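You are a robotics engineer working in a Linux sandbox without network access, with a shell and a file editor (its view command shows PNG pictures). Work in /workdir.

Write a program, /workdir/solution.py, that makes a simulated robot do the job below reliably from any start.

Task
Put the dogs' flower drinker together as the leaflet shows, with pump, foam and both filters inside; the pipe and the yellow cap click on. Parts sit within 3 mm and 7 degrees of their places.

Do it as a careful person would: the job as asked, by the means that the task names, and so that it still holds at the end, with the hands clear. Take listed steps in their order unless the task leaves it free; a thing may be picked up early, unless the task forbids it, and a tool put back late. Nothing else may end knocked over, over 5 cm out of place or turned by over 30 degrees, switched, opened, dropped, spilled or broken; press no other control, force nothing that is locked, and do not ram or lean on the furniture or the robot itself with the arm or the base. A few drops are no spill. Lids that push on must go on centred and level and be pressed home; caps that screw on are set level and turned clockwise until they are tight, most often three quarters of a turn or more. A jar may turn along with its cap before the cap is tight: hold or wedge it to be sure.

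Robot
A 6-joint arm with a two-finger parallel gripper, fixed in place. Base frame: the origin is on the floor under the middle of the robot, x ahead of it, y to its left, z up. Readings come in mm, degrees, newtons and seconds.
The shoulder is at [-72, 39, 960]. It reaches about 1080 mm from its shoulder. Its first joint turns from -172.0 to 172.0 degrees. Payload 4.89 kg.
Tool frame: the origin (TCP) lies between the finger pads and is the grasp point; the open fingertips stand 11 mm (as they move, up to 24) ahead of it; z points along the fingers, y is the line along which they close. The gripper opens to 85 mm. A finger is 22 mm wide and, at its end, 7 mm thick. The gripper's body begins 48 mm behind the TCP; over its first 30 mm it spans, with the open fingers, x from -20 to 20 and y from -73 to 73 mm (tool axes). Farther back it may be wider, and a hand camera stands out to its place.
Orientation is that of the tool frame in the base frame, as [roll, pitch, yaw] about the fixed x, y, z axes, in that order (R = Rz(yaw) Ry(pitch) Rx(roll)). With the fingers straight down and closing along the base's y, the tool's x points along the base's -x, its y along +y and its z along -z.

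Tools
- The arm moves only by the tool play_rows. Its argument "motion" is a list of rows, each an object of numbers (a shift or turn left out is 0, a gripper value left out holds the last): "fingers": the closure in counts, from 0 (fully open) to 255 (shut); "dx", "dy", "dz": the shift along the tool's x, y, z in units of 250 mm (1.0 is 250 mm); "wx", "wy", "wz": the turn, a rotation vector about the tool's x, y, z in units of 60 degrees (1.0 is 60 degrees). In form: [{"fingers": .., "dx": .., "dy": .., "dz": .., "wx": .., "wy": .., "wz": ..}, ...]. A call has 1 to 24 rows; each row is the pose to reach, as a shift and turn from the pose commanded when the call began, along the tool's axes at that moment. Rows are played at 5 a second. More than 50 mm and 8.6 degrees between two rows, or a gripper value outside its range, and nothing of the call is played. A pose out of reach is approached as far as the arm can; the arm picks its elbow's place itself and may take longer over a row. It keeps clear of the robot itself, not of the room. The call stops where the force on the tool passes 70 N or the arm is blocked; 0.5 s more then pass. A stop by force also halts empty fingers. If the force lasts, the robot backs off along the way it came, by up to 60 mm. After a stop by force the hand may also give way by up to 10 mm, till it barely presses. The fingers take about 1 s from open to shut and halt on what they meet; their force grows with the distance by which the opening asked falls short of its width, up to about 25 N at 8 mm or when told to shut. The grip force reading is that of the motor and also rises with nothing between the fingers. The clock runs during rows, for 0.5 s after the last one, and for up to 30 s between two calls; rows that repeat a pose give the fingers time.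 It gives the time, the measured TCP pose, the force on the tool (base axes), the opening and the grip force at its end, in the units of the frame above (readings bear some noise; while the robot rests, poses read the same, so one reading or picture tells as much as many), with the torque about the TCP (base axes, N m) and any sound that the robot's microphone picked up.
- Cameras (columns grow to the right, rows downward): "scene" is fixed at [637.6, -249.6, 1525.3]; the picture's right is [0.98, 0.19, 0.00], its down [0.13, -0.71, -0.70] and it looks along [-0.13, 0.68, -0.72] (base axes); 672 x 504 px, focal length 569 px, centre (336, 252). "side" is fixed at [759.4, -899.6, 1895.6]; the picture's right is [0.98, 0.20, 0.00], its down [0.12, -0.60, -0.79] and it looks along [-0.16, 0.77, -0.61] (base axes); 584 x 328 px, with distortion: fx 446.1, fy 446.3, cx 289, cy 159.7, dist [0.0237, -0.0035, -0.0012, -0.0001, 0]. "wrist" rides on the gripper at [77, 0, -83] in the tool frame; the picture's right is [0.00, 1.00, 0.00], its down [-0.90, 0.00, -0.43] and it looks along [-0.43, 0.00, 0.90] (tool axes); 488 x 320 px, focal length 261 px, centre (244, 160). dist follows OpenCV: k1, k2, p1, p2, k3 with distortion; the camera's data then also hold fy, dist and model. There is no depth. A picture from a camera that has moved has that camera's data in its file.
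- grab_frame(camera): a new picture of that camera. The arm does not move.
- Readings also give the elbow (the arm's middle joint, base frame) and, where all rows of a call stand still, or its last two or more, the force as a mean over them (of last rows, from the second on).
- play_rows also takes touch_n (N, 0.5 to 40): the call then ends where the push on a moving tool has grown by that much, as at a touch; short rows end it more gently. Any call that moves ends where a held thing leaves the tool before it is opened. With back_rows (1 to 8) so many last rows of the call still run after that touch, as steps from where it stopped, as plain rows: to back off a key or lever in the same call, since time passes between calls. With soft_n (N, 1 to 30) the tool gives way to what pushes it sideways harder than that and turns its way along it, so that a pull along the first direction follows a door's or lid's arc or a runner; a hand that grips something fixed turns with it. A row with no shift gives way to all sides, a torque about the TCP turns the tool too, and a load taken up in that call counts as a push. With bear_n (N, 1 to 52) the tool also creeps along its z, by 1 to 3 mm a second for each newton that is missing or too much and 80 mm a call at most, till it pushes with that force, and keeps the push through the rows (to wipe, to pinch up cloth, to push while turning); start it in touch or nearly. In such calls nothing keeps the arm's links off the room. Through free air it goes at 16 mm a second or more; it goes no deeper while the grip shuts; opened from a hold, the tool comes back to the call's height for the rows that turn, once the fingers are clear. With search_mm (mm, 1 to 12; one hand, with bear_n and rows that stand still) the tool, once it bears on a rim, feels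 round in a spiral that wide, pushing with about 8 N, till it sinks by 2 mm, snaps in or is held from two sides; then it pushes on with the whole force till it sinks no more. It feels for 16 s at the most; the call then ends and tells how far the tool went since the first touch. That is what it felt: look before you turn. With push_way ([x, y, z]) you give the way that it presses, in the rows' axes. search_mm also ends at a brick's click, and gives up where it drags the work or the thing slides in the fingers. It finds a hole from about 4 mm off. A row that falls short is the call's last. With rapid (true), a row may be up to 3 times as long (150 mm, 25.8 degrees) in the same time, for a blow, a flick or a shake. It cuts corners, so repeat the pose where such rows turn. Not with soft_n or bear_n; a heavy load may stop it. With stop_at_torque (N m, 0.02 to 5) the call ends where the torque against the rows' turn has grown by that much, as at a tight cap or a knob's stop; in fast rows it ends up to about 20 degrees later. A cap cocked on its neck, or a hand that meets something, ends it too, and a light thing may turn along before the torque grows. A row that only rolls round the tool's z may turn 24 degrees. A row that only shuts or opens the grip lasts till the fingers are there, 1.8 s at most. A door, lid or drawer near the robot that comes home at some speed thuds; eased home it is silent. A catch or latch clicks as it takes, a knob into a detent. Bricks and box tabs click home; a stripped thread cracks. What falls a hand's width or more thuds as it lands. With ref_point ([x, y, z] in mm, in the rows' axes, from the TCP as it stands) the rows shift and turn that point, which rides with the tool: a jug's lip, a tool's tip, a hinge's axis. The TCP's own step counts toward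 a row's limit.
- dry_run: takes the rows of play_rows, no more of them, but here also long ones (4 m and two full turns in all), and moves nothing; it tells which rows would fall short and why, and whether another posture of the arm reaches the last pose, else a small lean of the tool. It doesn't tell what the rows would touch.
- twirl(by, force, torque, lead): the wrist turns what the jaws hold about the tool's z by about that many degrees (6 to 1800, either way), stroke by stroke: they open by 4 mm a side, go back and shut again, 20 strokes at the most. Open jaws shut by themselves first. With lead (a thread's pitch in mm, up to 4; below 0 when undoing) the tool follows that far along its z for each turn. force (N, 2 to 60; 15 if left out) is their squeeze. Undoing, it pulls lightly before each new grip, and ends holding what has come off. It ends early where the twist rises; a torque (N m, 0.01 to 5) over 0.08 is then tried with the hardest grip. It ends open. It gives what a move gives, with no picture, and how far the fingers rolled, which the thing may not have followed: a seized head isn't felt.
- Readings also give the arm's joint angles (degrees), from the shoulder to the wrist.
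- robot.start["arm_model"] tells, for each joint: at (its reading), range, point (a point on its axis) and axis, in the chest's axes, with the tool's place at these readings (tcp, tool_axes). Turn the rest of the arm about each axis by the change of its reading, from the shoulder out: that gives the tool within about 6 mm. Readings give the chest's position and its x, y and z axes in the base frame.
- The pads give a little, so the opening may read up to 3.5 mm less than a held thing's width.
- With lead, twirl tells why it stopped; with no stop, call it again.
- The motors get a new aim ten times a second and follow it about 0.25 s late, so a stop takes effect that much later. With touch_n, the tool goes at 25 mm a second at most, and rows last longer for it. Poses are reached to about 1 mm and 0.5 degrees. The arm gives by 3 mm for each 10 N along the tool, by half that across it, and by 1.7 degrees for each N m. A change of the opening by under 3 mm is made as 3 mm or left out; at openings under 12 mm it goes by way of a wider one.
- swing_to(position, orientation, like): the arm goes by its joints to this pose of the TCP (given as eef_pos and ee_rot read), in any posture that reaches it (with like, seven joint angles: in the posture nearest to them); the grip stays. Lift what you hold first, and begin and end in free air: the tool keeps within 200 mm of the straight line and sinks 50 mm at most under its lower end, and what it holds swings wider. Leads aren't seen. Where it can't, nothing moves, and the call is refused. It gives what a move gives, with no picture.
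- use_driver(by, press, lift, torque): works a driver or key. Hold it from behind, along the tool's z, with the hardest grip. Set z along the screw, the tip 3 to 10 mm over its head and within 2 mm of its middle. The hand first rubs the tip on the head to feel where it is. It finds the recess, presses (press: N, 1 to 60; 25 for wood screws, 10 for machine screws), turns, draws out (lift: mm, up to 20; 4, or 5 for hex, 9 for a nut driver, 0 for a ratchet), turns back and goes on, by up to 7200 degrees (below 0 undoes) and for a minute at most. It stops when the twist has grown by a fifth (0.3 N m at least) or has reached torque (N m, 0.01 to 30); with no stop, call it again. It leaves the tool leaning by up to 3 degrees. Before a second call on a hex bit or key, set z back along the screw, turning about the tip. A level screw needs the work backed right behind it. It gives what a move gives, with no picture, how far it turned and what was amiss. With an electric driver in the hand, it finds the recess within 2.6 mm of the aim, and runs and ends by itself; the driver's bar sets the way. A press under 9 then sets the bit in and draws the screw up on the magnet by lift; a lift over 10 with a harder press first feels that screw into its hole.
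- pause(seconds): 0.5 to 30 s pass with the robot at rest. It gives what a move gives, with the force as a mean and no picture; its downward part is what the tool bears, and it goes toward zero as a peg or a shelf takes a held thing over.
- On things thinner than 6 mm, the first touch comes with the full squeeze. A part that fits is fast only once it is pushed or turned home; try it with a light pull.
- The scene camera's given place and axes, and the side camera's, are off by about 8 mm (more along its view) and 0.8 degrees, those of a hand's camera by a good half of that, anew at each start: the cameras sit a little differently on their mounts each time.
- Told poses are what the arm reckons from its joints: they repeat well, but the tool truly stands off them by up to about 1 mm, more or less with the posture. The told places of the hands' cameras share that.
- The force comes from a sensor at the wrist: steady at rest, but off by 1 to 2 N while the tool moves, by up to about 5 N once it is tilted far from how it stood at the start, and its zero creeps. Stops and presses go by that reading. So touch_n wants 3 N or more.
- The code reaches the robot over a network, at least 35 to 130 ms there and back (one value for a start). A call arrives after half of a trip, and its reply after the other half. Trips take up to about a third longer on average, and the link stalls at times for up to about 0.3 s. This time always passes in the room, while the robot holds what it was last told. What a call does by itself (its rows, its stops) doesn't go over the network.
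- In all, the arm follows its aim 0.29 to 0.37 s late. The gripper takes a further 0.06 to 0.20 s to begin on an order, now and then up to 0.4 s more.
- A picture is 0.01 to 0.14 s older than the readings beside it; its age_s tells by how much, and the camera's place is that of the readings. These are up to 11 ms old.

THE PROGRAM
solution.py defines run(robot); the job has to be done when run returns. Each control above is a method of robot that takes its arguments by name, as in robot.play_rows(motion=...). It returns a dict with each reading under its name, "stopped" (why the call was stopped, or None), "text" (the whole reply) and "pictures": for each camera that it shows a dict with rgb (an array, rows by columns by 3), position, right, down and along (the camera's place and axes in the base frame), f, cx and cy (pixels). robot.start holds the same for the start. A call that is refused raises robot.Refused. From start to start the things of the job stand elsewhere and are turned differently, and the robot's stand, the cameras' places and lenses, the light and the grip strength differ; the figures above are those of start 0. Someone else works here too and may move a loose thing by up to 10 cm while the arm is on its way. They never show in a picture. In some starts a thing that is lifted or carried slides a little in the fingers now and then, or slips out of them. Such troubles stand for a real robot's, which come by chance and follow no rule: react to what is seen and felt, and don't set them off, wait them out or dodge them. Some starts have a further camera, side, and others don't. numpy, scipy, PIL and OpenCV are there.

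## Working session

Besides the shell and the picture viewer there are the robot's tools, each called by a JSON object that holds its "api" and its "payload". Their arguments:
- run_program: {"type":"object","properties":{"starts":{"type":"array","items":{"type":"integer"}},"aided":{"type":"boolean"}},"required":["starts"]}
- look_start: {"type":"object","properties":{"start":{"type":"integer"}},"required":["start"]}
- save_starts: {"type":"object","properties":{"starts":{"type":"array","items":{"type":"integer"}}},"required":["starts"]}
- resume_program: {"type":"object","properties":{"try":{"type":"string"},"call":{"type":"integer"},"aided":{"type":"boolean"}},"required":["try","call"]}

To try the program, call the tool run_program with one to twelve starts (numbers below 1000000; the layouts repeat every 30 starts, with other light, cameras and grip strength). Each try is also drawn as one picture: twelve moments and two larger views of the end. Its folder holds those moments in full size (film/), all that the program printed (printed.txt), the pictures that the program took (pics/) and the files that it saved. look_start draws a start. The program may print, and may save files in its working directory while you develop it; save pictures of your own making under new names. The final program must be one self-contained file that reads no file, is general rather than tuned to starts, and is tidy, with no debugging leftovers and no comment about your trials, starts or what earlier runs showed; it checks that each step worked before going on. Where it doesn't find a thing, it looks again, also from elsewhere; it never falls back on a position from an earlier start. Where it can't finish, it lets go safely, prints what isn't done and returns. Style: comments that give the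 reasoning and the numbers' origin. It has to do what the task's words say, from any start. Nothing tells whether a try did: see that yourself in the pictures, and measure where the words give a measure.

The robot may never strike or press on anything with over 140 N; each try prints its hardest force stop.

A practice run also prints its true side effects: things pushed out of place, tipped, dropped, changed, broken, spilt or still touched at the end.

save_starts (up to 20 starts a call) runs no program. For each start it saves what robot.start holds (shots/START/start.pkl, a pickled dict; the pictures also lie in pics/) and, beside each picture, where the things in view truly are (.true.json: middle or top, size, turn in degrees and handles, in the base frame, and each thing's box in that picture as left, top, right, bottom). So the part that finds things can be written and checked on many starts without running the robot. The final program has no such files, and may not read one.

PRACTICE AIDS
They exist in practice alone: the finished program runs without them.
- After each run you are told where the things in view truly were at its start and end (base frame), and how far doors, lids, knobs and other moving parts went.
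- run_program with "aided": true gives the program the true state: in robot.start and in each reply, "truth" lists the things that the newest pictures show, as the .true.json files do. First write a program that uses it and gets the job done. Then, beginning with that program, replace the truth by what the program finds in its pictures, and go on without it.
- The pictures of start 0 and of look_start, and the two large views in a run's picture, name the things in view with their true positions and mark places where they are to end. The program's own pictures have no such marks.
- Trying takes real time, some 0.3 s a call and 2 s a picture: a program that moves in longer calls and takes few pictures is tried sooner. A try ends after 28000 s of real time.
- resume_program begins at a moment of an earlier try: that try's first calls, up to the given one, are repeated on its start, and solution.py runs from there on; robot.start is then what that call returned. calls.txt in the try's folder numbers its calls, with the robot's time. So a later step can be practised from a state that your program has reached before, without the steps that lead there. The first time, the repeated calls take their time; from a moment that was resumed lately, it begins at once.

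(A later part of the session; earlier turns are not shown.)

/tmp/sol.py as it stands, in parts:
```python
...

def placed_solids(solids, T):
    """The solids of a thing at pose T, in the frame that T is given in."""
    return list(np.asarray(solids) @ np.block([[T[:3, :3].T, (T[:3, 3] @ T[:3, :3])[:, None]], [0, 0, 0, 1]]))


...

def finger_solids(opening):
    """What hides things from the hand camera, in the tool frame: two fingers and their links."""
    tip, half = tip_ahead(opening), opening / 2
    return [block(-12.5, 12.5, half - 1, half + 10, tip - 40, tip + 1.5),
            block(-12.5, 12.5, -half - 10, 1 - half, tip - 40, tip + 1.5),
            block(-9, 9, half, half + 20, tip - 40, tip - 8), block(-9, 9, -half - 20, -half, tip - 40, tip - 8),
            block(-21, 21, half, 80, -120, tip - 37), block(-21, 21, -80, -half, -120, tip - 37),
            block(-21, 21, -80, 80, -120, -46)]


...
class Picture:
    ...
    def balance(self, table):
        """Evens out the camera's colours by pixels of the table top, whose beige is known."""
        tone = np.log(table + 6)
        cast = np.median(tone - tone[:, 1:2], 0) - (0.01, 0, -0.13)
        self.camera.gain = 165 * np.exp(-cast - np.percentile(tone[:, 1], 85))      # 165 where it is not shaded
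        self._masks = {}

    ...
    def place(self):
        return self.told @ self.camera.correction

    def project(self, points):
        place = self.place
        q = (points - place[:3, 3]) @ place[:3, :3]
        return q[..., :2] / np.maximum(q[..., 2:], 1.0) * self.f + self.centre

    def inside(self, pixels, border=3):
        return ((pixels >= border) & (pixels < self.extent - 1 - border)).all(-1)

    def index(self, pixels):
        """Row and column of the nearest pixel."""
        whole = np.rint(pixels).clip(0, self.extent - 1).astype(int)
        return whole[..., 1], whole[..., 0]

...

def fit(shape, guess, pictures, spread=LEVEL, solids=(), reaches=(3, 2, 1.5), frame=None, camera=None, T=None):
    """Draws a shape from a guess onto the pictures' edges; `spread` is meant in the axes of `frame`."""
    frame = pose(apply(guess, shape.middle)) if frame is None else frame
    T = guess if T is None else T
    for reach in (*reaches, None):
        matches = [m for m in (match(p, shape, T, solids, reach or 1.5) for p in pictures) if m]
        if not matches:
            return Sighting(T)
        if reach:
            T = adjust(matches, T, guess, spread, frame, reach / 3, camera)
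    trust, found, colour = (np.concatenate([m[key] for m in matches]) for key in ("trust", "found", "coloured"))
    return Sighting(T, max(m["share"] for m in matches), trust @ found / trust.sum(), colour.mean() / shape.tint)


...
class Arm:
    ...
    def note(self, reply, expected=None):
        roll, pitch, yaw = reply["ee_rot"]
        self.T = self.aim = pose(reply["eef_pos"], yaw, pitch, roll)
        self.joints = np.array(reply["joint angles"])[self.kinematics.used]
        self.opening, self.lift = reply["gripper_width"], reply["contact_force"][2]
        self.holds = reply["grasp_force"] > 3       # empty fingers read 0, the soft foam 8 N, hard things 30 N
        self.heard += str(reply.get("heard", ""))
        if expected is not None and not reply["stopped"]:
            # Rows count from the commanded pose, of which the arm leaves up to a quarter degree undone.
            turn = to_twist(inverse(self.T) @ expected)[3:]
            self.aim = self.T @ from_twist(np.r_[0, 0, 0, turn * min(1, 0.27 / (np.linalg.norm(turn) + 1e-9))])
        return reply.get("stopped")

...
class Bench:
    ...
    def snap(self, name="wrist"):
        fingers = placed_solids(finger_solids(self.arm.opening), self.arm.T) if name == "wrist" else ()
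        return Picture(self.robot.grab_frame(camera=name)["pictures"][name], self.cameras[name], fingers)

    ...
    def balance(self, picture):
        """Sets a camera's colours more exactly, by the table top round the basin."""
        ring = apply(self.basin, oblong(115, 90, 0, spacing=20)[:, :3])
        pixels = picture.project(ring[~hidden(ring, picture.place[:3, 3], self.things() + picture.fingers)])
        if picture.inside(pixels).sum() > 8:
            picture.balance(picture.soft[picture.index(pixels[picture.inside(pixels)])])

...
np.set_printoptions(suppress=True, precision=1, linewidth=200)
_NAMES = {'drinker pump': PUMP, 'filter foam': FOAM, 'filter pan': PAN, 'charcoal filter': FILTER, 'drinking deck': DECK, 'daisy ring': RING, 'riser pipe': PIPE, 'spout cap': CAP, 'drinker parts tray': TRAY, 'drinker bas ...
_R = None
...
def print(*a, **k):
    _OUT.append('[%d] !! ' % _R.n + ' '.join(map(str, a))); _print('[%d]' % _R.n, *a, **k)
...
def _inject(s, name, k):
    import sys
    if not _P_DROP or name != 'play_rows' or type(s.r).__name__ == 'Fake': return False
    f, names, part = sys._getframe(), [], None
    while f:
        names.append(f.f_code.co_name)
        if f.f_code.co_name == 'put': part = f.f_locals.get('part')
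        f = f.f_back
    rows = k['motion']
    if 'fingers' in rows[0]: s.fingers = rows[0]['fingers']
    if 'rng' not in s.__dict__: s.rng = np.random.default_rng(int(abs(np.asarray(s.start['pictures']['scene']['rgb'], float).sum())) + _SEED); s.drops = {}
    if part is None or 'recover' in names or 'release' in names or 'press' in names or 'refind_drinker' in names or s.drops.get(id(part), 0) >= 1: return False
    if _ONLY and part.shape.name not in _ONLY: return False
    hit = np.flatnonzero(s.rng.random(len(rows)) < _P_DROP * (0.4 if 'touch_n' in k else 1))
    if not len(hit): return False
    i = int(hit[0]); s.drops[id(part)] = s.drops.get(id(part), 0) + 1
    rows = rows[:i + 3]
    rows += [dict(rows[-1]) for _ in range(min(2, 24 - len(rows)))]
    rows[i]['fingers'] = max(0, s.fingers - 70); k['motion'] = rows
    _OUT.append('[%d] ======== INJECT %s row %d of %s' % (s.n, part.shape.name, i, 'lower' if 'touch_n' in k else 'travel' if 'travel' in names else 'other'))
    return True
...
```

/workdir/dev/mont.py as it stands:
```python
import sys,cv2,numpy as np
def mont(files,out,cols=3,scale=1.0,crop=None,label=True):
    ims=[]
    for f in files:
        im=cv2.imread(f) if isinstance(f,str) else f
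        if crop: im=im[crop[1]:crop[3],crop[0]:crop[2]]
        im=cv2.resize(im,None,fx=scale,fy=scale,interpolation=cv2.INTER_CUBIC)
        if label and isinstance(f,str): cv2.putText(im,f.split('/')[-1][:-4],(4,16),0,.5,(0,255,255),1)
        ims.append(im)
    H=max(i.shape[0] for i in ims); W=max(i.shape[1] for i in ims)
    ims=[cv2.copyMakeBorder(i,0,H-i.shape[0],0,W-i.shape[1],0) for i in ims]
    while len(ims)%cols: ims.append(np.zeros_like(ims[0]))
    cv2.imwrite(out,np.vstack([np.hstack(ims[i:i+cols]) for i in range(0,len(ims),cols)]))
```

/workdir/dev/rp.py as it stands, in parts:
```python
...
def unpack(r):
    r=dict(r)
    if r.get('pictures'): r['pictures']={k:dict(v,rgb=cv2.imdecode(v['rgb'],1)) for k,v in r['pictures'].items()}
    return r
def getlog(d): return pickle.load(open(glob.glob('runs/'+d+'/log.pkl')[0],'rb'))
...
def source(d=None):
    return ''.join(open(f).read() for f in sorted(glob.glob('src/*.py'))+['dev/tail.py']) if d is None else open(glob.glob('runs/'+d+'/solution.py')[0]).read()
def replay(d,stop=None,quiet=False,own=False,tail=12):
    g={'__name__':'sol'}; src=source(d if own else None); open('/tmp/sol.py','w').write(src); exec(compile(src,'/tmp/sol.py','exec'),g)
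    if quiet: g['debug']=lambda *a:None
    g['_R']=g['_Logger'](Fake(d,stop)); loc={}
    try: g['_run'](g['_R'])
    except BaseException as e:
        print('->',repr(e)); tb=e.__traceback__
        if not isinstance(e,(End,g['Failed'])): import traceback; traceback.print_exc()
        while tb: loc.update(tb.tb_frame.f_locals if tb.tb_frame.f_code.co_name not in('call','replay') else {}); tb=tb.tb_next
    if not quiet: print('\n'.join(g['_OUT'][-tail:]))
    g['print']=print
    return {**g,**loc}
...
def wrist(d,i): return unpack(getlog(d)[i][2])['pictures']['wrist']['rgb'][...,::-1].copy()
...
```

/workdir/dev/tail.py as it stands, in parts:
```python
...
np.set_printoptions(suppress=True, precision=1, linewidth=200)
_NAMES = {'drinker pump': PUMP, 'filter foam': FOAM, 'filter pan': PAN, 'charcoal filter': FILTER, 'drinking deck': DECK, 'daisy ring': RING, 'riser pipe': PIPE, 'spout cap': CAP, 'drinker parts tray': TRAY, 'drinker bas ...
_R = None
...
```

View /workdir/v/a.png

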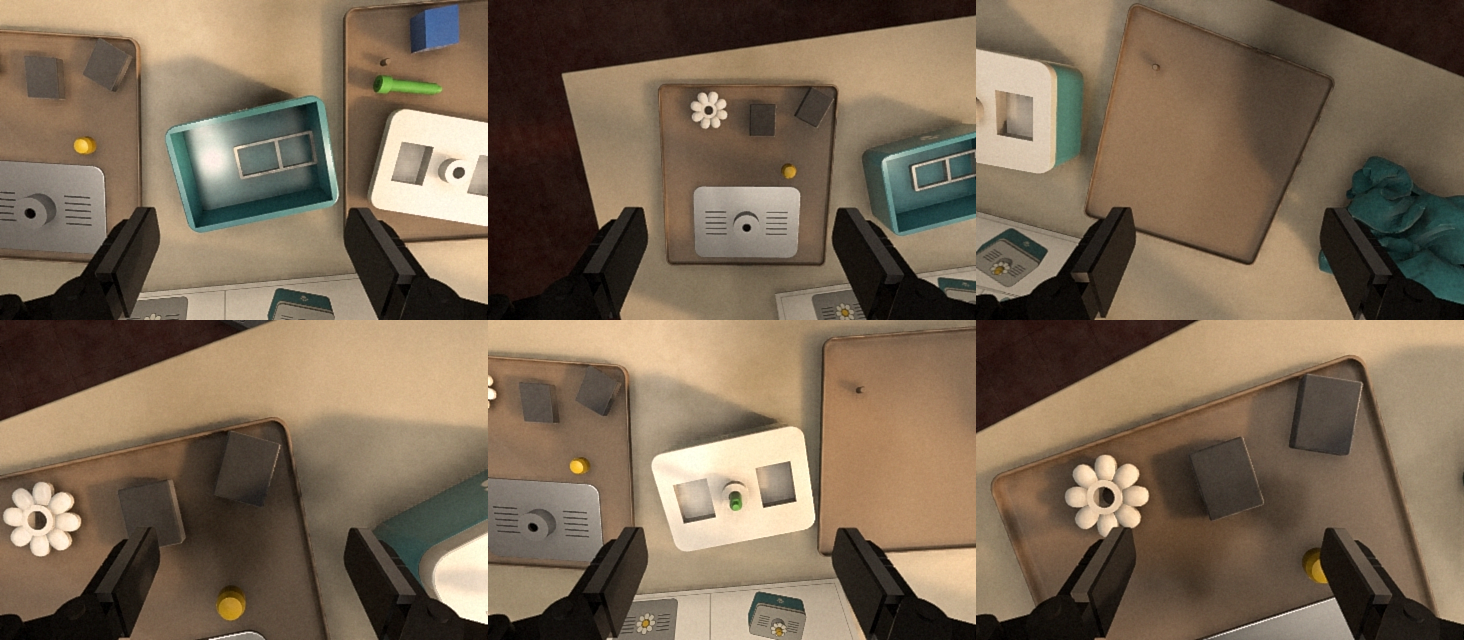

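View /workdir/v/b.png

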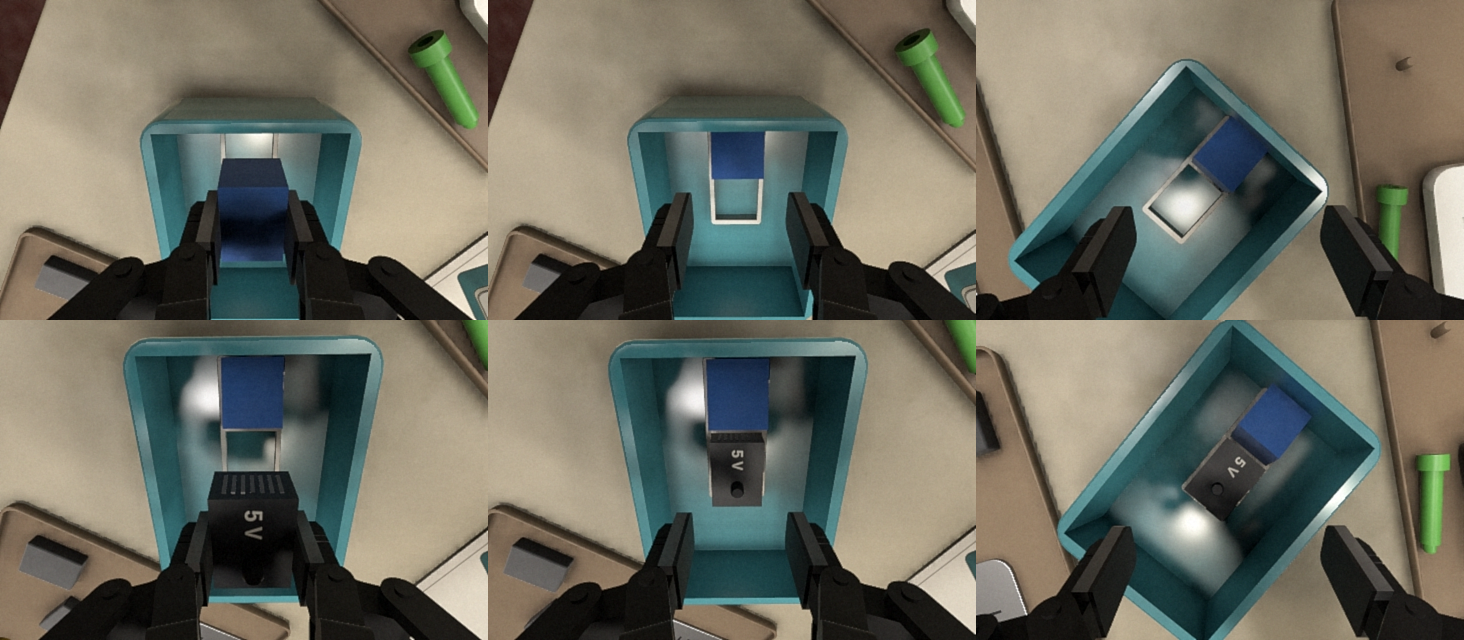

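```bash
cd /workdir && export OMP_NUM_THREADS=1 && cat > dev/col.py <<'EOF'
import sys; sys.path[:0]=['dev']
from rp import *
import os
def load():
    g={'__name__':'sol'}; exec(compile(source(),'/tmp/sol.py','exec'),g); g['debug']=lambda *a:None; return g
def pics(g,d,upto=10**9):
    """wrist pictures with truth; camera balanced as in the run"""
    L=getlog(d); cam=g['Camera'](); out=[]; r0=L[0][2]; first=True
    for i,(n,k,r) in enumerate(L[:upto]):
        if 'eef_pos' in r and n!='grab_frame': r0=r
        if n=='grab_frame' and k['camera']=='wrist':
            T=g['pose'](r0['eef_pos'],*r0['ee_rot'][::-1])
            p=g['Picture'](unpack(r)['pictures']['wrist'],cam,g['placed_solids'](g['finger_solids'](r0['gripper_width']),T))
            tr=r.get('truth') or []
            if first:
                b=[t for t in tr if t['name']=='drinker basin']
                if b:
                    B=g['pose']((*b[0]['centre'][:2],740),b[0].get('turn',b[0].get('yaw',0)))
                    ring=g['apply'](B,g['oblong'](115,90,0,spacing=20)[:,:3])
                    px=p.project(ring[~g['hidden'](ring,p.place[:3,3],g['placed_solids'](g['BASIN'].solids,B)+p.fingers)])
                    p.balance(p.soft[p.index(px[p.inside(px)])]); first=False
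            out.append((i,p,tr))
    return out
RUNS=[os.path.basename(os.path.dirname(f)) for f in sorted(glob.glob('runs/*/log.pkl')) if f[5:8] in('014','015','016','017','020','023','026')]
EOF
cat > /tmp/a.py <<'EOF'
import sys; sys.path[:0]=['dev']
from col import *
g=load(); L=getlog('026_start36'); print(L[3][2]['truth'][0])
np.set_printoptions(precision=2)
for d in RUNS:
    P=pics(g,d,130); rows=[];trs=[]
    for i,p,tr in P:
        for t in tr:
            if t['name'] in('charcoal filter',) and t['centre'][2]<752:
                c=np.array(t['centre'],float)+(0,0,6); pts=c+np.array([g['towards'](a)*8 for a in range(0,360,45)])
                px=p.project(pts)
                if p.inside(px).all() and not g['hidden'](pts,p.place[:3,3],p.fingers).any():
                    v=np.log(np.median(p.soft[p.index(px)],0)*p.camera.gain+6)
                    px=p.project(c+np.array([g['towards'](a)*40+(0,0,-13) for a in range(0,360,15)])); px=px[p.inside(px)]
                    w=np.log(np.median(p.soft[p.index(px)],0)*p.camera.gain+6)
                    rows.append([v[0]-v[2],v[1]-(v[0]+v[2])/2,np.exp(v[1]),w[0]-w[2],np.exp(w[1])])
    if rows:
        rows=np.array(rows); print(d,len(rows),'filter r-b',np.percentile(rows[:,0],[0,50,100]),'g',np.percentile(rows[:,1],[50]),'lum',np.percentile(rows[:,2],[0,100]).round(),'tray r-b',np.percentile(rows[:,3],[0,50,100]),'diff min %.2f'%(rows[:,3]-rows[:,0]).min(),'gain',P[0][1].camera.gain)
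EOF
python3 /tmp/a.py
```

```text
{'name': 'drinker basin', 'centre': [613.0, 483.0, 771.0], 'size': [180.0, 130.0, 62.0], 'yaw': -37.0, 'tilt': 0, 'foot_top_z': [740.0, 802.0]}
014_start10 14 filter r-b [-0.03 -0.01  0.01] g [0.02] lum [ 47. 107.] tray r-b [0.22 0.28 0.31] diff min 0.25 gain [0.96 1.03 1.08]
014_start11 15 filter r-b [-0.06 -0.02  0.02] g [0.02] lum [37. 85.] tray r-b [0.21 0.3  0.32] diff min 0.25 gain [0.67 0.73 0.75]
014_start12 16 filter r-b [-0.03 -0.02  0.01] g [0.02] lum [44. 93.] tray r-b [0.21 0.26 0.32] diff min 0.23 gain [1.06 1.15 1.18]
014_start13 18 filter r-b [-0.01  0.01  0.06] g [0.03] lum [33. 85.] tray r-b [0.2  0.31 0.58] diff min 0.18 gain [0.85 0.91 0.95]
014_start14 15 filter r-b [-0.05 -0.01  0.  ] g [0.02] lum [ 59. 100.] tray r-b [0.21 0.29 0.31] diff min 0.23 gain [1.   1.08 1.13]
014_start15 13 filter r-b [-0.04 -0.03 -0.02] g [0.02] lum [63. 89.] tray r-b [0.2  0.27 0.28] diff min 0.22 gain [0.95 1.05 1.09]
014_start3 8 filter r-b [-0.08 -0.01  0.02] g [0.02] lum [43. 89.] tray r-b [0.18 0.22 0.31] diff min 0.15 gain [0.9  0.95 0.99]
014_start4 8 filter r-b [-0.03 -0.03 -0.01] g [0.02] lum [47. 88.] tray r-b [0.21 0.25 0.28] diff min 0.24 gain [1.11 1.16 1.19]
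014_start5 21 filter r-b [-0.05  0.01  0.11] g [0.02] lum [ 35. 164.] tray r-b [0.04 0.29 0.32] diff min 0.02 gain [0.89 0.92 0.94]
014_start6 14 filter r-b [-0.    0.    0.01] g [0.03] lum [53. 80.] tray r-b [0.23 0.3  0.32] diff min 0.22 gain [0.92 1.02 1.08]
014_start7 6 filter r-b [-0.04 -0.01 -0.  ] g [0.02] lum [58. 88.] tray r-b [0.19 0.29 0.31] diff min 0.23 gain [1.09 1.18 1.23]
014_start9 12 filter r-b [-0.03 -0.02  0.01] g [0.02] lum [39. 97.] tray r-b [0.2  0.29 0.31] diff min 0.23 gain [1.06 1.15 1.19]
016_start13 15 filter r-b [-0.03 -0.01  0.02] g [0.03] lum [31. 85.] tray r-b [0.2  0.24 0.32] diff min 0.18 gain [0.85 0.91 0.95]
016_start14 24 filter r-b [-0.06 -0.01  0.01] g [0.02] lum [ 42. 120.] tray r-b [0.2  0.3  0.31] diff min 0.23 gain [1.1  1.19 1.25]
016_start5 21 filter r-b [-0.05  0.    0.1 ] g [0.02] lum [ 38. 180.] tray r-b [0.05 0.28 0.32] diff min 0.02 gain [0.96 0.99 1.01]
016_start6 14 filter r-b [-0.    0.01  0.05] g [0.03] lum [38. 87.] tray r-b [0.1  0.28 0.32] diff min 0.07 gain [0.92 1.02 1.07]
017_start15 17 filter r-b [-0.03 -0.02  0.04] g [0.02] lum [ 39. 101.] tray r-b [0.09 0.26 0.29] diff min 0.11 gain [0.89 0.99 1.03]
017_start17 14 filter r-b [-0.02 -0.01 -0.  ] g [0.02] lum [46. 97.] tray r-b [0.22 0.28 0.3 ] diff min 0.24 gain [0.97 1.05 1.1 ]
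017_start18 14 filter r-b [-0.03 -0.01 -0.  ] g [0.02] lum [ 36. 100.] tray r-b [0.14 0.28 0.3 ] diff min 0.15 gain [0.86 0.9  0.9 ]
017_start7 8 filter r-b [-0.04 -0.01  0.01] g [0.02] lum [56. 93.] tray r-b [0.21 0.29 0.31] diff min 0.24 gain [1.05 1.14 1.18]
020_start13 8 filter r-b [-0.02  0.    0.02] g [0.03] lum [38. 86.] tray r-b [0.2  0.25 0.32] diff min 0.19 gain [0.86 0.92 0.96]
020_start18 10 filter r-b [-0.03 -0.02 -0.  ] g [0.02] lum [ 41. 100.] tray r-b [0.15 0.25 0.31] diff min 0.16 gain [0.86 0.9  0.9 ]
020_start21 5 filter r-b [-0.01 -0.    0.02] g [0.03] lum [ 54. 103.] tray r-b [0.22 0.29 0.32] diff min 0.23 gain [0.82 0.87 0.92]
020_start26 12 filter r-b [-0.04 -0.01  0.01] g [0.02] lum [55. 98.] tray r-b [0.2  0.3  0.32] diff min 0.24 gain [1.08 1.15 1.23]
020_start27 19 filter r-b [-0.02 -0.01  0.03] g [0.02] lum [ 39. 125.] tray r-b [0.1  0.27 0.3 ] diff min 0.11 gain [0.85 0.9  0.92]
020_start7 14 filter r-b [-0.04 -0.    0.02] g [0.02] lum [43. 93.] tray r-b [0.19 0.29 0.31] diff min 0.18 gain [1.05 1.14 1.18]
023_start30 22 filter r-b [-0.05 -0.04 -0.  ] g [0.01] lum [ 39. 101.] tray r-b [0.2  0.26 0.29] diff min 0.23 gain [0.98 1.07 1.12]
023_start31 11 filter r-b [-0.02 -0.01  0.01] g [0.02] lum [44. 91.] tray r-b [0.06 0.28 0.3 ] diff min 0.07 gain [0.88 0.94 0.95]
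023_start32 16 filter r-b [-0.07 -0.05 -0.02] g [0.02] lum [38. 97.] tray r-b [0.13 0.24 0.28] diff min 0.18 gain [0.96 0.99 0.96]
023_start33 4 filter r-b [0.03 0.04 0.05] g [0.02] lum [81. 98.] tray r-b [0.3  0.32 0.33] diff min 0.26 gain [0.9  1.16 1.33]
023_start34 11 filter r-b [-0.03 -0.02  0.02] g [0.02] lum [37. 84.] tray r-b [0.22 0.27 0.31] diff min 0.22 gain [0.93 1.   1.02]
023_start38 9 filter r-b [-0.02 -0.02  0.  ] g [0.02] lum [42. 86.] tray r-b [0.23 0.26 0.31] diff min 0.23 gain [0.79 0.85 0.89]
023_start39 12 filter r-b [-0.05 -0.01  0.02] g [0.02] lum [ 42. 108.] tray r-b [0.21 0.28 0.32] diff min 0.25 gain [0.95 0.98 0.98]
023_start40 11 filter r-b [-0.04 -0.03 -0.01] g [0.02] lum [51. 98.] tray r-b [0.21 0.25 0.31] diff min 0.24 gain [1.   1.01 1.01]
026_start33 9 filter r-b [-0.02  0.02  0.07] g [0.01] lum [52. 99.] tray r-b [0.22 0.25 0.32] diff min 0.18 gain [0.9  1.17 1.34]
026_start35 21 filter r-b [-0.    0.06  0.12] g [0.02] lum [ 35. 143.] tray r-b [-0.37  0.33  0.38] diff min -0.44 gain [0.83 0.89 0.88]
026_start36 18 filter r-b [0.08 0.1  0.19] g [0.03] lum [ 61. 113.] tray r-b [0.21 0.3  0.43] diff min 0.10 gain [0.96 1.07 1.12]
026_start37 9 filter r-b [-0.07 -0.06 -0.04] g [0.02] lum [ 63. 111.] tray r-b [0.2  0.24 0.25] diff min 0.24 gain [1. 1. 1.]
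026_start41 25 filter r-b [-0.05 -0.01  0.05] g [0.02] lum [ 38. 155.] tray r-b [0.05 0.28 0.32] diff min -0.00 gain [1.03 1.   0.99]
026_start42 15 filter r-b [-0.04 -0.03  0.01] g [0.02] lum [47. 99.] tray r-b [0.08 0.25 0.28] diff min 0.11 gain [1.   1.04 1.02]
026_start43 9 filter r-b [-0.08  0.    0.06] g [0.02] lum [ 43. 101.] tray r-b [0.17 0.25 0.34] diff min 0.17 gain [0.79 0.87 0.89]
026_start44 20 filter r-b [0.01 0.02 0.07] g [0.02] lum [34. 94.] tray r-b [0.25 0.3  0.33] diff min 0.23 gain [0.74 0.88 0.96]
026_start45 16 filter r-b [-0.03 -0.01  0.1 ] g [0.02] lum [ 40. 101.] tray r-b [0.04 0.26 0.28] diff min -0.03 gain [0.94 1.01 1.02]
026_start46 16 filter r-b [-0.02  0.02  0.05] g [0.02] lum [47. 96.] tray r-b [0.2  0.3  0.33] diff min 0.18 gain [0.96 1.05 1.1 ]
026_start47 13 filter r-b [-0.02 -0.01  0.01] g [0.02] lum [37. 88.] tray r-b [0.22 0.28 0.3 ] diff min 0.23 gain [0.85 0.9  0.9 ]
026_start48 16 filter r-b [-0.04 -0.03  0.01] g [0.02] lum [37. 89.] tray r-b [0.22 0.27 0.31] diff min 0.23 gain [1.   1.05 1.1 ]
```

{"api": "save_starts", "payload": {"starts": [240,241,242,243,244,245,246,247,248,249,250,251,252,253,254,255,256,257,258,259]}}

```text
shots/240: start.pkl, pics/000_scene.true.json, pics/000_wrist.true.json, pics/000_side.true.json
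shots/241: start.pkl, pics/000_scene.true.json, pics/000_wrist.true.json, pics/000_side.true.json
shots/242: start.pkl, pics/000_scene.true.json, pics/000_wrist.true.json, pics/000_side.true.json
shots/243: start.pkl, pics/000_scene.true.json, pics/000_wrist.true.json, pics/000_side.true.json
shots/244: start.pkl, pics/000_scene.true.json, pics/000_wrist.true.json, pics/000_side.true.json
shots/245: start.pkl, pics/000_scene.true.json, pics/000_wrist.true.json, pics/000_side.true.json
shots/246: start.pkl, pics/000_scene.true.json, pics/000_wrist.true.json, pics/000_side.true.json
shots/247: start.pkl, pics/000_scene.true.json, pics/000_wrist.true.json, pics/000_side.true.json
shots/248: start.pkl, pics/000_scene.true.json, pics/000_wrist.true.json, pics/000_side.true.json
shots/249: start.pkl, pics/000_scene.true.json, pics/000_wrist.true.json, pics/000_side.true.json
shots/250: start.pkl, pics/000_scene.true.json, pics/000_wrist.true.json, pics/000_side.true.json
shots/251: start.pkl, pics/000_scene.true.json, pics/000_wrist.true.json, pics/000_side.true.json
shots/252: start.pkl, pics/000_scene.true.json, pics/000_wrist.true.json, pics/000_side.true.json
shots/253: start.pkl, pics/000_scene.true.json, pics/000_wrist.true.json, pics/000_side.true.json
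shots/254: start.pkl, pics/000_scene.true.json, pics/000_wrist.true.json, pics/000_side.true.json
shots/255: start.pkl, pics/000_scene.true.json, pics/000_wrist.true.json, pics/000_side.true.json
shots/256: start.pkl, pics/000_scene.true.json, pics/000_wrist.true.json, pics/000_side.true.json
shots/257: start.pkl, pics/000_scene.true.json, pics/000_wrist.true.json, pics/000_side.true.json
shots/258: start.pkl, pics/000_scene.true.json, pics/000_wrist.true.json, pics/000_side.true.json
shots/259: start.pkl, pics/000_scene.true.json, pics/000_wrist.true.json, pics/000_side.true.json
```

{"api": "save_starts", "payload": {"starts": [5260,5261,5262,5263,5264,5265,5266,5267,5268,5269,5270,5271,5272,5273,5274,5275,5276,5277,5278,5279]}}

```text
shots/5260: start.pkl, pics/000_scene.true.json, pics/000_wrist.true.json, pics/000_side.true.json
shots/5261: start.pkl, pics/000_scene.true.json, pics/000_wrist.true.json, pics/000_side.true.json
shots/5262: start.pkl, pics/000_scene.true.json, pics/000_wrist.true.json, pics/000_side.true.json
shots/5263: start.pkl, pics/000_scene.true.json, pics/000_wrist.true.json, pics/000_side.true.json
shots/5264: start.pkl, pics/000_scene.true.json, pics/000_wrist.true.json, pics/000_side.true.json
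shots/5265: start.pkl, pics/000_scene.true.json, pics/000_wrist.true.json, pics/000_side.true.json
shots/5266: start.pkl, pics/000_scene.true.json, pics/000_wrist.true.json, pics/000_side.true.json
shots/5267: start.pkl, pics/000_scene.true.json, pics/000_wrist.true.json, pics/000_side.true.json
shots/5268: start.pkl, pics/000_scene.true.json, pics/000_wrist.true.json, pics/000_side.true.json
shots/5269: start.pkl, pics/000_scene.true.json, pics/000_wrist.true.json, pics/000_side.true.json
shots/5270: start.pkl, pics/000_scene.true.json, pics/000_wrist.true.json, pics/000_side.true.json
shots/5271: start.pkl, pics/000_scene.true.json, pics/000_wrist.true.json, pics/000_side.true.json
shots/5272: start.pkl, pics/000_scene.true.json, pics/000_wrist.true.json, pics/000_side.true.json
shots/5273: start.pkl, pics/000_scene.true.json, pics/000_wrist.true.json, pics/000_side.true.json
shots/5274: start.pkl, pics/000_scene.true.json, pics/000_wrist.true.json, pics/000_side.true.json
shots/5275: start.pkl, pics/000_scene.true.json, pics/000_wrist.true.json, pics/000_side.true.json
shots/5276: start.pkl, pics/000_scene.true.json, pics/000_wrist.true.json, pics/000_side.true.json
shots/5277: start.pkl, pics/000_scene.true.json, pics/000_wrist.true.json, pics/000_side.true.json
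shots/5278: start.pkl, pics/000_scene.true.json, pics/000_wrist.true.json, pics/000_side.true.json
shots/5279: start.pkl, pics/000_scene.true.json, pics/000_wrist.true.json, pics/000_side.true.json
```

{"api": "save_starts", "payload": {"starts": [71280,71281,71282,71283,71284,71285,71286,71287,71288,71289,71290,71291,71292,71293,71294,71295,71296,71297,71298,71299]}}

```text
shots/71280: start.pkl, pics/000_scene.true.json, pics/000_wrist.true.json, pics/000_side.true.json
shots/71281: start.pkl, pics/000_scene.true.json, pics/000_wrist.true.json, pics/000_side.true.json
shots/71282: start.pkl, pics/000_scene.true.json, pics/000_wrist.true.json, pics/000_side.true.json
shots/71283: start.pkl, pics/000_scene.true.json, pics/000_wrist.true.json, pics/000_side.true.json
shots/71284: start.pkl, pics/000_scene.true.json, pics/000_wrist.true.json, pics/000_side.true.json
shots/71285: start.pkl, pics/000_scene.true.json, pics/000_wrist.true.json, pics/000_side.true.json
shots/71286: start.pkl, pics/000_scene.true.json, pics/000_wrist.true.json, pics/000_side.true.json
shots/71287: start.pkl, pics/000_scene.true.json, pics/000_wrist.true.json, pics/000_side.true.json
shots/71288: start.pkl, pics/000_scene.true.json, pics/000_wrist.true.json, pics/000_side.true.json
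shots/71289: start.pkl, pics/000_scene.true.json, pics/000_wrist.true.json, pics/000_side.true.json
shots/71290: start.pkl, pics/000_scene.true.json, pics/000_wrist.true.json, pics/000_side.true.json
shots/71291: start.pkl, pics/000_scene.true.json, pics/000_wrist.true.json, pics/000_side.true.json
shots/71292: start.pkl, pics/000_scene.true.json, pics/000_wrist.true.json, pics/000_side.true.json
shots/71293: start.pkl, pics/000_scene.true.json, pics/000_wrist.true.json, pics/000_side.true.json
shots/71294: start.pkl, pics/000_scene.true.json, pics/000_wrist.true.json, pics/000_side.true.json
shots/71295: start.pkl, pics/000_scene.true.json, pics/000_wrist.true.json, pics/000_side.true.json
shots/71296: start.pkl, pics/000_scene.true.json, pics/000_wrist.true.json, pics/000_side.true.json
shots/71297: start.pkl, pics/000_scene.true.json, pics/000_wrist.true.json, pics/000_side.true.json
shots/71298: start.pkl, pics/000_scene.true.json, pics/000_wrist.true.json, pics/000_side.true.json
shots/71299: start.pkl, pics/000_scene.true.json, pics/000_wrist.true.json, pics/000_side.true.json
```

{"api": "save_starts", "payload": {"starts": [900300,900301,900302,900303,900304,900305,900306,900307,900308,900309,900310,900311,900312,900313,900314,900315,900316,900317,900318,900319]}}

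```text
shots/900300: start.pkl, pics/000_scene.true.json, pics/000_wrist.true.json, pics/000_side.true.json
shots/900301: start.pkl, pics/000_scene.true.json, pics/000_wrist.true.json, pics/000_side.true.json
shots/900302: start.pkl, pics/000_scene.true.json, pics/000_wrist.true.json, pics/000_side.true.json
shots/900303: start.pkl, pics/000_scene.true.json, pics/000_wrist.true.json, pics/000_side.true.json
shots/900304: start.pkl, pics/000_scene.true.json, pics/000_wrist.true.json, pics/000_side.true.json
shots/900305: start.pkl, pics/000_scene.true.json, pics/000_wrist.true.json, pics/000_side.true.json
shots/900306: start.pkl, pics/000_scene.true.json, pics/000_wrist.true.json, pics/000_side.true.json
shots/900307: start.pkl, pics/000_scene.true.json, pics/000_wrist.true.json, pics/000_side.true.json
shots/900308: start.pkl, pics/000_scene.true.json, pics/000_wrist.true.json, pics/000_side.true.json
shots/900309: start.pkl, pics/000_scene.true.json, pics/000_wrist.true.json, pics/000_side.true.json
shots/900310: start.pkl, pics/000_scene.true.json, pics/000_wrist.true.json, pics/000_side.true.json
shots/900311: start.pkl, pics/000_scene.true.json, pics/000_wrist.true.json, pics/000_side.true.json
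shots/900312: start.pkl, pics/000_scene.true.json, pics/000_wrist.true.json, pics/000_side.true.json
shots/900313: start.pkl, pics/000_scene.true.json, pics/000_wrist.true.json, pics/000_side.true.json
shots/900314: start.pkl, pics/000_scene.true.json, pics/000_wrist.true.json, pics/000_side.true.json
shots/900315: start.pkl, pics/000_scene.true.json, pics/000_wrist.true.json, pics/000_side.true.json
shots/900316: start.pkl, pics/000_scene.true.json, pics/000_wrist.true.json, pics/000_side.true.json
shots/900317: start.pkl, pics/000_scene.true.json, pics/000_wrist.true.json, pics/000_side.true.json
shots/900318: start.pkl, pics/000_scene.true.json, pics/000_wrist.true.json, pics/000_side.true.json
shots/900319: start.pkl, pics/000_scene.true.json, pics/000_wrist.true.json, pics/000_side.true.json
```

```bash
cd /workdir && export OMP_NUM_THREADS=1 && cat > /tmp/a.py <<'EOF'
import sys; sys.path[:0]=['dev']
from col import *
import json
g=load()
res=[]
for s in sorted(map(int,os.listdir('shots'))):
    st=pickle.load(open(f'shots/{s}/start.pkl','rb'))
    tr=json.load(open(f'shots/{s}/pics/000_scene.true.json'))
    tr=tr if isinstance(tr,list) else tr.get('things',tr)
    p=g['Picture'](st['pictures']['scene'],g['Camera']())
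    # correct the camera's error by the boxes
    def boxc(t): b=t['box']; return np.array([(b[0]+b[2])/2,(b[1]+b[3])/2])-.5
    small=[t for t in tr if t['name'] in('charcoal filter','spout cap','daisy ring','filter foam')]
    off=np.median([boxc(t)-p.project(np.array(t['centre'],float)) for t in small],0)
    b=[t for t in tr if t['name']=='drinker basin'][0]
    B=g['pose']((*b['centre'][:2],740),b['yaw'])
    ring=g['apply'](B,g['oblong'](115,90,0,spacing=20)[:,:3])
    px=p.project(ring[~g['hidden'](ring,p.place[:3,3],g['placed_solids'](g['BASIN'].solids,B))])+off
    p.balance(p.soft[p.index(px)])
    row={}
    for t in tr:
        r={'charcoal filter':8,'drinking deck':40,'filter pan':26,'daisy ring':18}.get(t['name'])
        if not r: continue
        z={'charcoal filter':757,'drinking deck':748,'filter pan':764,'daisy ring':754}[t['name']]
        pts=np.array([*t['centre'][:2],z])+np.array([g['towards'](a)*r for a in range(0,360,30)])
        v=np.log(np.median(p.soft[p.index(p.project(pts)+off)],0)*p.camera.gain+6)
        row.setdefault(t['name'],[]).append((v[0]-v[2],v[1]-(v[0]+v[2])/2,np.exp(v[1])))
    res.append((s,row,p.camera.gain))
for n in ('charcoal filter','drinking deck','filter pan','daisy ring'):
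  for grp in (lambda s:s<30,lambda s:s>=30):
    a=np.array([[s,*v] for s,row,_ in res if grp(s) for v in row.get(n,[])])
    np.set_printoptions(precision=2)
    print(n,len(a),'r-b',np.percentile(a[:,1],[0,2,10,50,90,98,100]),'g',np.percentile(a[:,2],[0,50,100]),'lum',np.percentile(a[:,3],[0,2,50,98,100]).round())
  o=np.argsort(a[:,1]); print('  low',a[o[:6],0].astype(int),'high',a[o[-8:],0].astype(int),' lum hi',a[np.argsort(a[:,3])[-5:],0].astype(int),'lo',a[np.argsort(a[:,3])[:5],0].astype(int))
EOF
python3 /tmp/a.py
```

```text
Traceback (most recent call last):
  File "/tmp/a.py", line 14, in <module>
    off=np.median([boxc(t)-p.project(np.array(t['centre'],float)) for t in small],0)
                   ~~~~^^^
  File "/tmp/a.py", line 12, in boxc
    def boxc(t): b=t['box']; return np.array([(b[0]+b[2])/2,(b[1]+b[3])/2])-.5
                   ~^^^^^^^
KeyError: 'box'
```

```bash
cd /workdir && export OMP_NUM_THREADS=1 && head -c 500 shots/240/pics/000_scene.true.json; k=$(python3 -c "
import json;t=json.load(open('shots/240/pics/000_scene.true.json'));t=t if isinstance(t,list) else t['things'];print([k for k in t[0] if 'box' in k][0])"); sed -i "s/t\['box'\]/t['$k']/" /tmp/a.py; echo; python3 /tmp/a.py
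```

```text
{"time_s": 0.0, "things": [{"name": "drinker basin", "centre": [589.0, 459.0, 771.0], "size": [180.0, 130.0, 62.0], "yaw": 49.0, "tilt": 0, "foot_top_z": [740.0, 802.0], "box": [295, 200, 424, 310]}, {"name": "drinker pump", "centre": [214.0, 604.0, 764.0], "size": [48.0, 36.0, 40.0], "yaw": -78.0, "tilt": 0, "foot_top_z": [744.0, 784.0], "box": [179, 162, 193, 189]}, {"name": "filter foam", "centre": [410.0, 597.0, 759.0], "size": [40.0, 36.0, 30.0], "yaw": 98.0, "tilt": 0, "foot_top_z": [744.0Traceback (most recent call last):
  File "/tmp/a.py", line 14, in <module>
    off=np.median([boxc(t)-p.project(np.array(t['centre'],float)) for t in small],0)
                   ~~~~^^^
  File "/tmp/a.py", line 12, in boxc
    def boxc(t): b=t['box']; return np.array([(b[0]+b[2])/2,(b[1]+b[3])/2])-.5
                   ~^^^^^^^
KeyError: 'box'
```

```bash
cd /workdir && export OMP_NUM_THREADS=1 && sed -i "s/'daisy ring','filter foam')\]/'daisy ring','filter foam') and 'box' in t]/" /tmp/a.py; python3 /tmp/a.py
```

```text
charcoal filter 60 r-b [-0.05 -0.04 -0.03 -0.02 -0.    0.    0.01] g [0.01 0.02 0.03] lum [ 73.  75.  85. 118. 123.]
charcoal filter 240 r-b [-0.13 -0.04 -0.03 -0.02 -0.    0.01  0.18] g [-0.12  0.02  0.03] lum [ 34.  73.  88. 114. 119.]
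  low [   258    229    209 900306    227 900315] high [   259 900317  71292    259    218  71297   5271    258]  lum hi [ 244  230 5275  259  244] lo [258 258 253 253 254]
drinking deck 30 r-b [-0.1  -0.09 -0.08 -0.02  0.02  0.03  0.03] g [0.01 0.02 0.04] lum [ 99. 103. 163. 225. 228.]
drinking deck 120 r-b [-0.11 -0.1  -0.07 -0.02  0.01  0.02  0.05] g [0.01 0.02 0.04] lum [ 71. 103. 185. 224. 231.]
  low [71295  5267   239   243   242   237] high [   258  71283 900311  71292    244 900300  71285    259]  lum hi [71289   238 71280   221   219] lo [ 258  231 5270  218 5269]
filter pan 30 r-b [-0.13 -0.11 -0.07 -0.    0.01  0.03  0.03] g [0.02 0.04 0.06] lum [164. 164. 213. 226. 228.]
filter pan 120 r-b [-0.11 -0.11 -0.07 -0.01  0.02  0.03  0.06] g [0.01 0.04 0.08] lum [ 53. 186. 211. 233. 238.]
  low [   258    239  71295    244    218 900301] high [233 213 227 241 254 211 237 207]  lum hi [  5279   5270   5276    215 900309] lo [  207   237  5264   258 71282]
daisy ring 30 r-b [-0.13 -0.13 -0.1  -0.06 -0.02 -0.01  0.  ] g [0.01 0.03 0.06] lum [188. 190. 222. 242. 245.]
daisy ring 120 r-b [-0.17 -0.14 -0.1  -0.05 -0.01  0.01  0.04] g [-0.    0.03  0.08] lum [ 66. 189. 222. 251. 255.]
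  low [  5267    258 900301    244 900313    223] high [   257   5279    238    241    233 900306    218    211]  lum hi [900309   5270   5279    229    238] lo [  218   258   239  5264 71282]
```

```bash
cd /workdir && export OMP_NUM_THREADS=1 && cat > /tmp/b.py <<'EOF'
import sys; sys.path[:0]=['dev']
from col import *
ims=[]
for d in ('026_start36','026_start35'):
    L=getlog(d)
    st=unpack(L[0][2])['pictures']
    ims+=[cv2.resize(st['scene']['rgb'][...,::-1],(488,366))[20:340],st['wrist']['rgb'][...,::-1].copy(),wrist(d,5)]
for s in (258,5271,259):
    st=pickle.load(open(f'shots/{s}/start.pkl','rb'))['pictures']
    ims+=[cv2.resize(np.asarray(st['scene']['rgb'])[...,::-1],(488,366))[20:340]]
mont(ims,'v/a.png',3)
g=load()
for d in ('026_start36','026_start35','026_start37'):
  print(d)
  for i,p,tr in pics(g,d,120)[::2]:
    out=[]
    for nm,r,z in (('drinking deck',45,748),('charcoal filter',8,757),('daisy ring',18,754)):
      for t in [t for t in tr if t['name']==nm][:1]:
        pts=np.array([*t['centre'][:2],z])+np.array([g['towards'](a)*r for a in range(0,360,30)])
        px=p.project(pts); ok=p.inside(px)&~g['hidden'](pts,p.place[:3,3],p.fingers)
        if ok.sum()>5:
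            v=np.log(np.median(p.soft[p.index(px[ok])],0)*p.camera.gain+6); out.append('%s %.2f %.0f'%(nm[-6:],v[0]-v[2],np.exp(v[1])))
    if out: print(' ',i,out)
EOF
python3 /tmp/b.py
```

```text
026_start36
  3 ['g deck 0.01 132', 'filter 0.10 95']
  7 ['filter 0.10 102']
  15 ['g deck -0.02 164', 'filter 0.13 69', 'y ring 0.08 195']
  80 ['filter 0.10 94']
  111 ['filter 0.18 68', 'y ring 0.05 234']
  115 ['filter 0.11 85', 'y ring 0.16 184']
026_start35
  3 ['g deck 0.07 144', 'filter 0.06 83']
  7 ['filter 0.07 70']
  15 ['g deck 0.02 153', 'filter 0.02 55', 'y ring 0.08 176']
  37 ['filter 0.05 66']
  66 ['g deck 0.07 92']
  75 ['filter 0.06 80']
  91 ['filter 0.07 81']
  95 ['g deck 0.03 144', 'filter 0.04 63', 'y ring 0.12 119']
  111 ['filter 0.06 65']
  115 ['filter 0.04 43']
026_start37
  3 ['g deck -0.03 151', 'filter -0.06 86']
  7 ['filter -0.06 83']
  15 ['g deck -0.02 206', 'filter -0.04 66', 'y ring 0.01 227']
```

View /workdir/v/a.png

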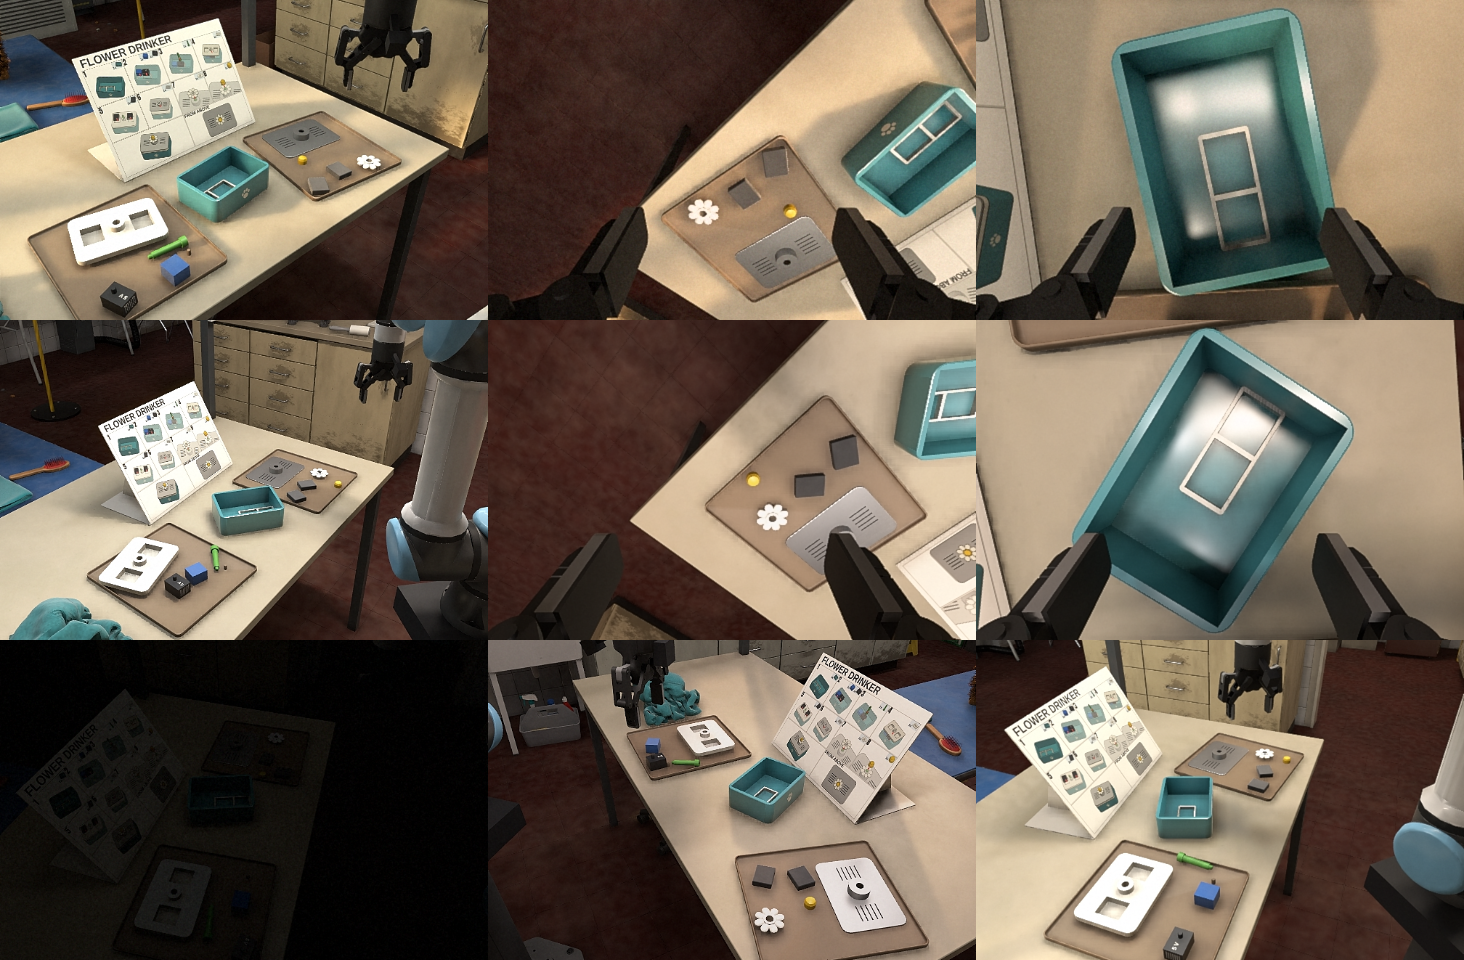

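```bash
cd /workdir && export OMP_NUM_THREADS=1 && cat > /tmp/b.py <<'EOF'
import sys; sys.path[:0]=['dev']
from col import *
rows={}
for s in sorted(map(int,os.listdir('shots'))):
    st=pickle.load(open(f'shots/{s}/start.pkl','rb'))['pictures']
    for n,p in st.items():
        im=np.asarray(p['rgb'],np.float32); gch=im[...,1]
        noise=np.median(abs(cv2.Laplacian(gch,-1)))/0.6745/np.sqrt(20)
        rows.setdefault(n,[]).append((s,np.percentile(gch,90),(gch>250).mean()*100,noise))
for n,r in rows.items():
    r=np.array(r); o=np.argsort(r[:,1]); print(n,len(r),'p90 low',[(int(a),int(b)) for a,b in r[o[:6],:2]],'median',np.median(r[:,1]),'high',[(int(a),int(b)) for a,b in r[o[-4:],:2]])
    o=np.argsort(-r[:,2]); print('   sat%',[(int(a),round(b)) for a,b in r[o[:4]][:,[0,2]]],'noise',[(int(a),round(float(b),1)) for a,b in r[np.argsort(-r[:,3])[:5]][:,[0,3]]],np.median(r[:,3]).round(1))
st=pickle.load(open(f'shots/258/start.pkl','rb'))
print({k:{a:b for a,b in v.items() if a in('age_s','f')} for k,v in st['pictures'].items()}); print(st['text'][:1200])
mont([cv2.resize(np.asarray(p['rgb'])[...,::-1],(488,320)) for p in st['pictures'].values()],'v/a.png',3)
EOF
python3 /tmp/b.py
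```

```text
scene 150 p90 low [(258, 19), (5279, 146), (242, 153), (210, 155), (20, 162), (5270, 167)] median 203.0 high [(900317, 246), (900316, 246), (5264, 251), (71282, 252)]
   sat% [(71282, 11), (5264, 10), (71288, 9), (21, 8)] noise [(25, 2.3), (71282, 2.3), (18, 2.0), (10, 2.0), (23, 2.0)] 1.3
wrist 150 p90 low [(229, 148), (207, 152), (216, 153), (25, 154), (5261, 154), (0, 157)] median 191.0 high [(71284, 235), (209, 237), (245, 239), (71294, 255)]
   sat% [(71294, 18), (71284, 7), (21, 5), (203, 5)] noise [(9, 2.3), (16, 2.0), (225, 2.0), (210, 2.0), (256, 2.0)] 1.0
side 150 p90 low [(256, 158), (71289, 159), (900307, 160), (9, 161), (71290, 161), (5266, 169)] median 192.0 high [(900302, 243), (5273, 249), (71298, 251), (249, 254)]
   sat% [(249, 16), (71298, 10), (5273, 9), (900302, 6)] noise [(200, 2.3), (225, 2.3), (218, 2.3), (206, 2.3), (900300, 2.3)] 1.3
{'scene': {'f': 509.5, 'age_s': 0.084}, 'wrist': {'f': 260.7, 'age_s': 0.044}, 'side': {'f': 446.1, 'age_s': 0.079}}
time_s: 0.0
eef_pos: [621.7, 26.8, 1018.5]
ee_rot: [180.0, 0.0, -180.0]
contact_force: [0.0, 0.0, 0.0]
ft_torque: [0.0, 0.0, 0.0]
gripper_width: 85.1
grasp_force: 0.2
joint angles: [-11.1, 9.8, 0.0, 97.7, 107.5, 90.0, -11.1]
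elbow: [132.0, -6.9, 1379.1]
chest position: [-0.1, -0.1, 960.1]
chest axes: [[1.0, 0.0002, 0.0], [-0.0002, 1.0, 0.0], [0.0, 0.0, 1.0]]
```

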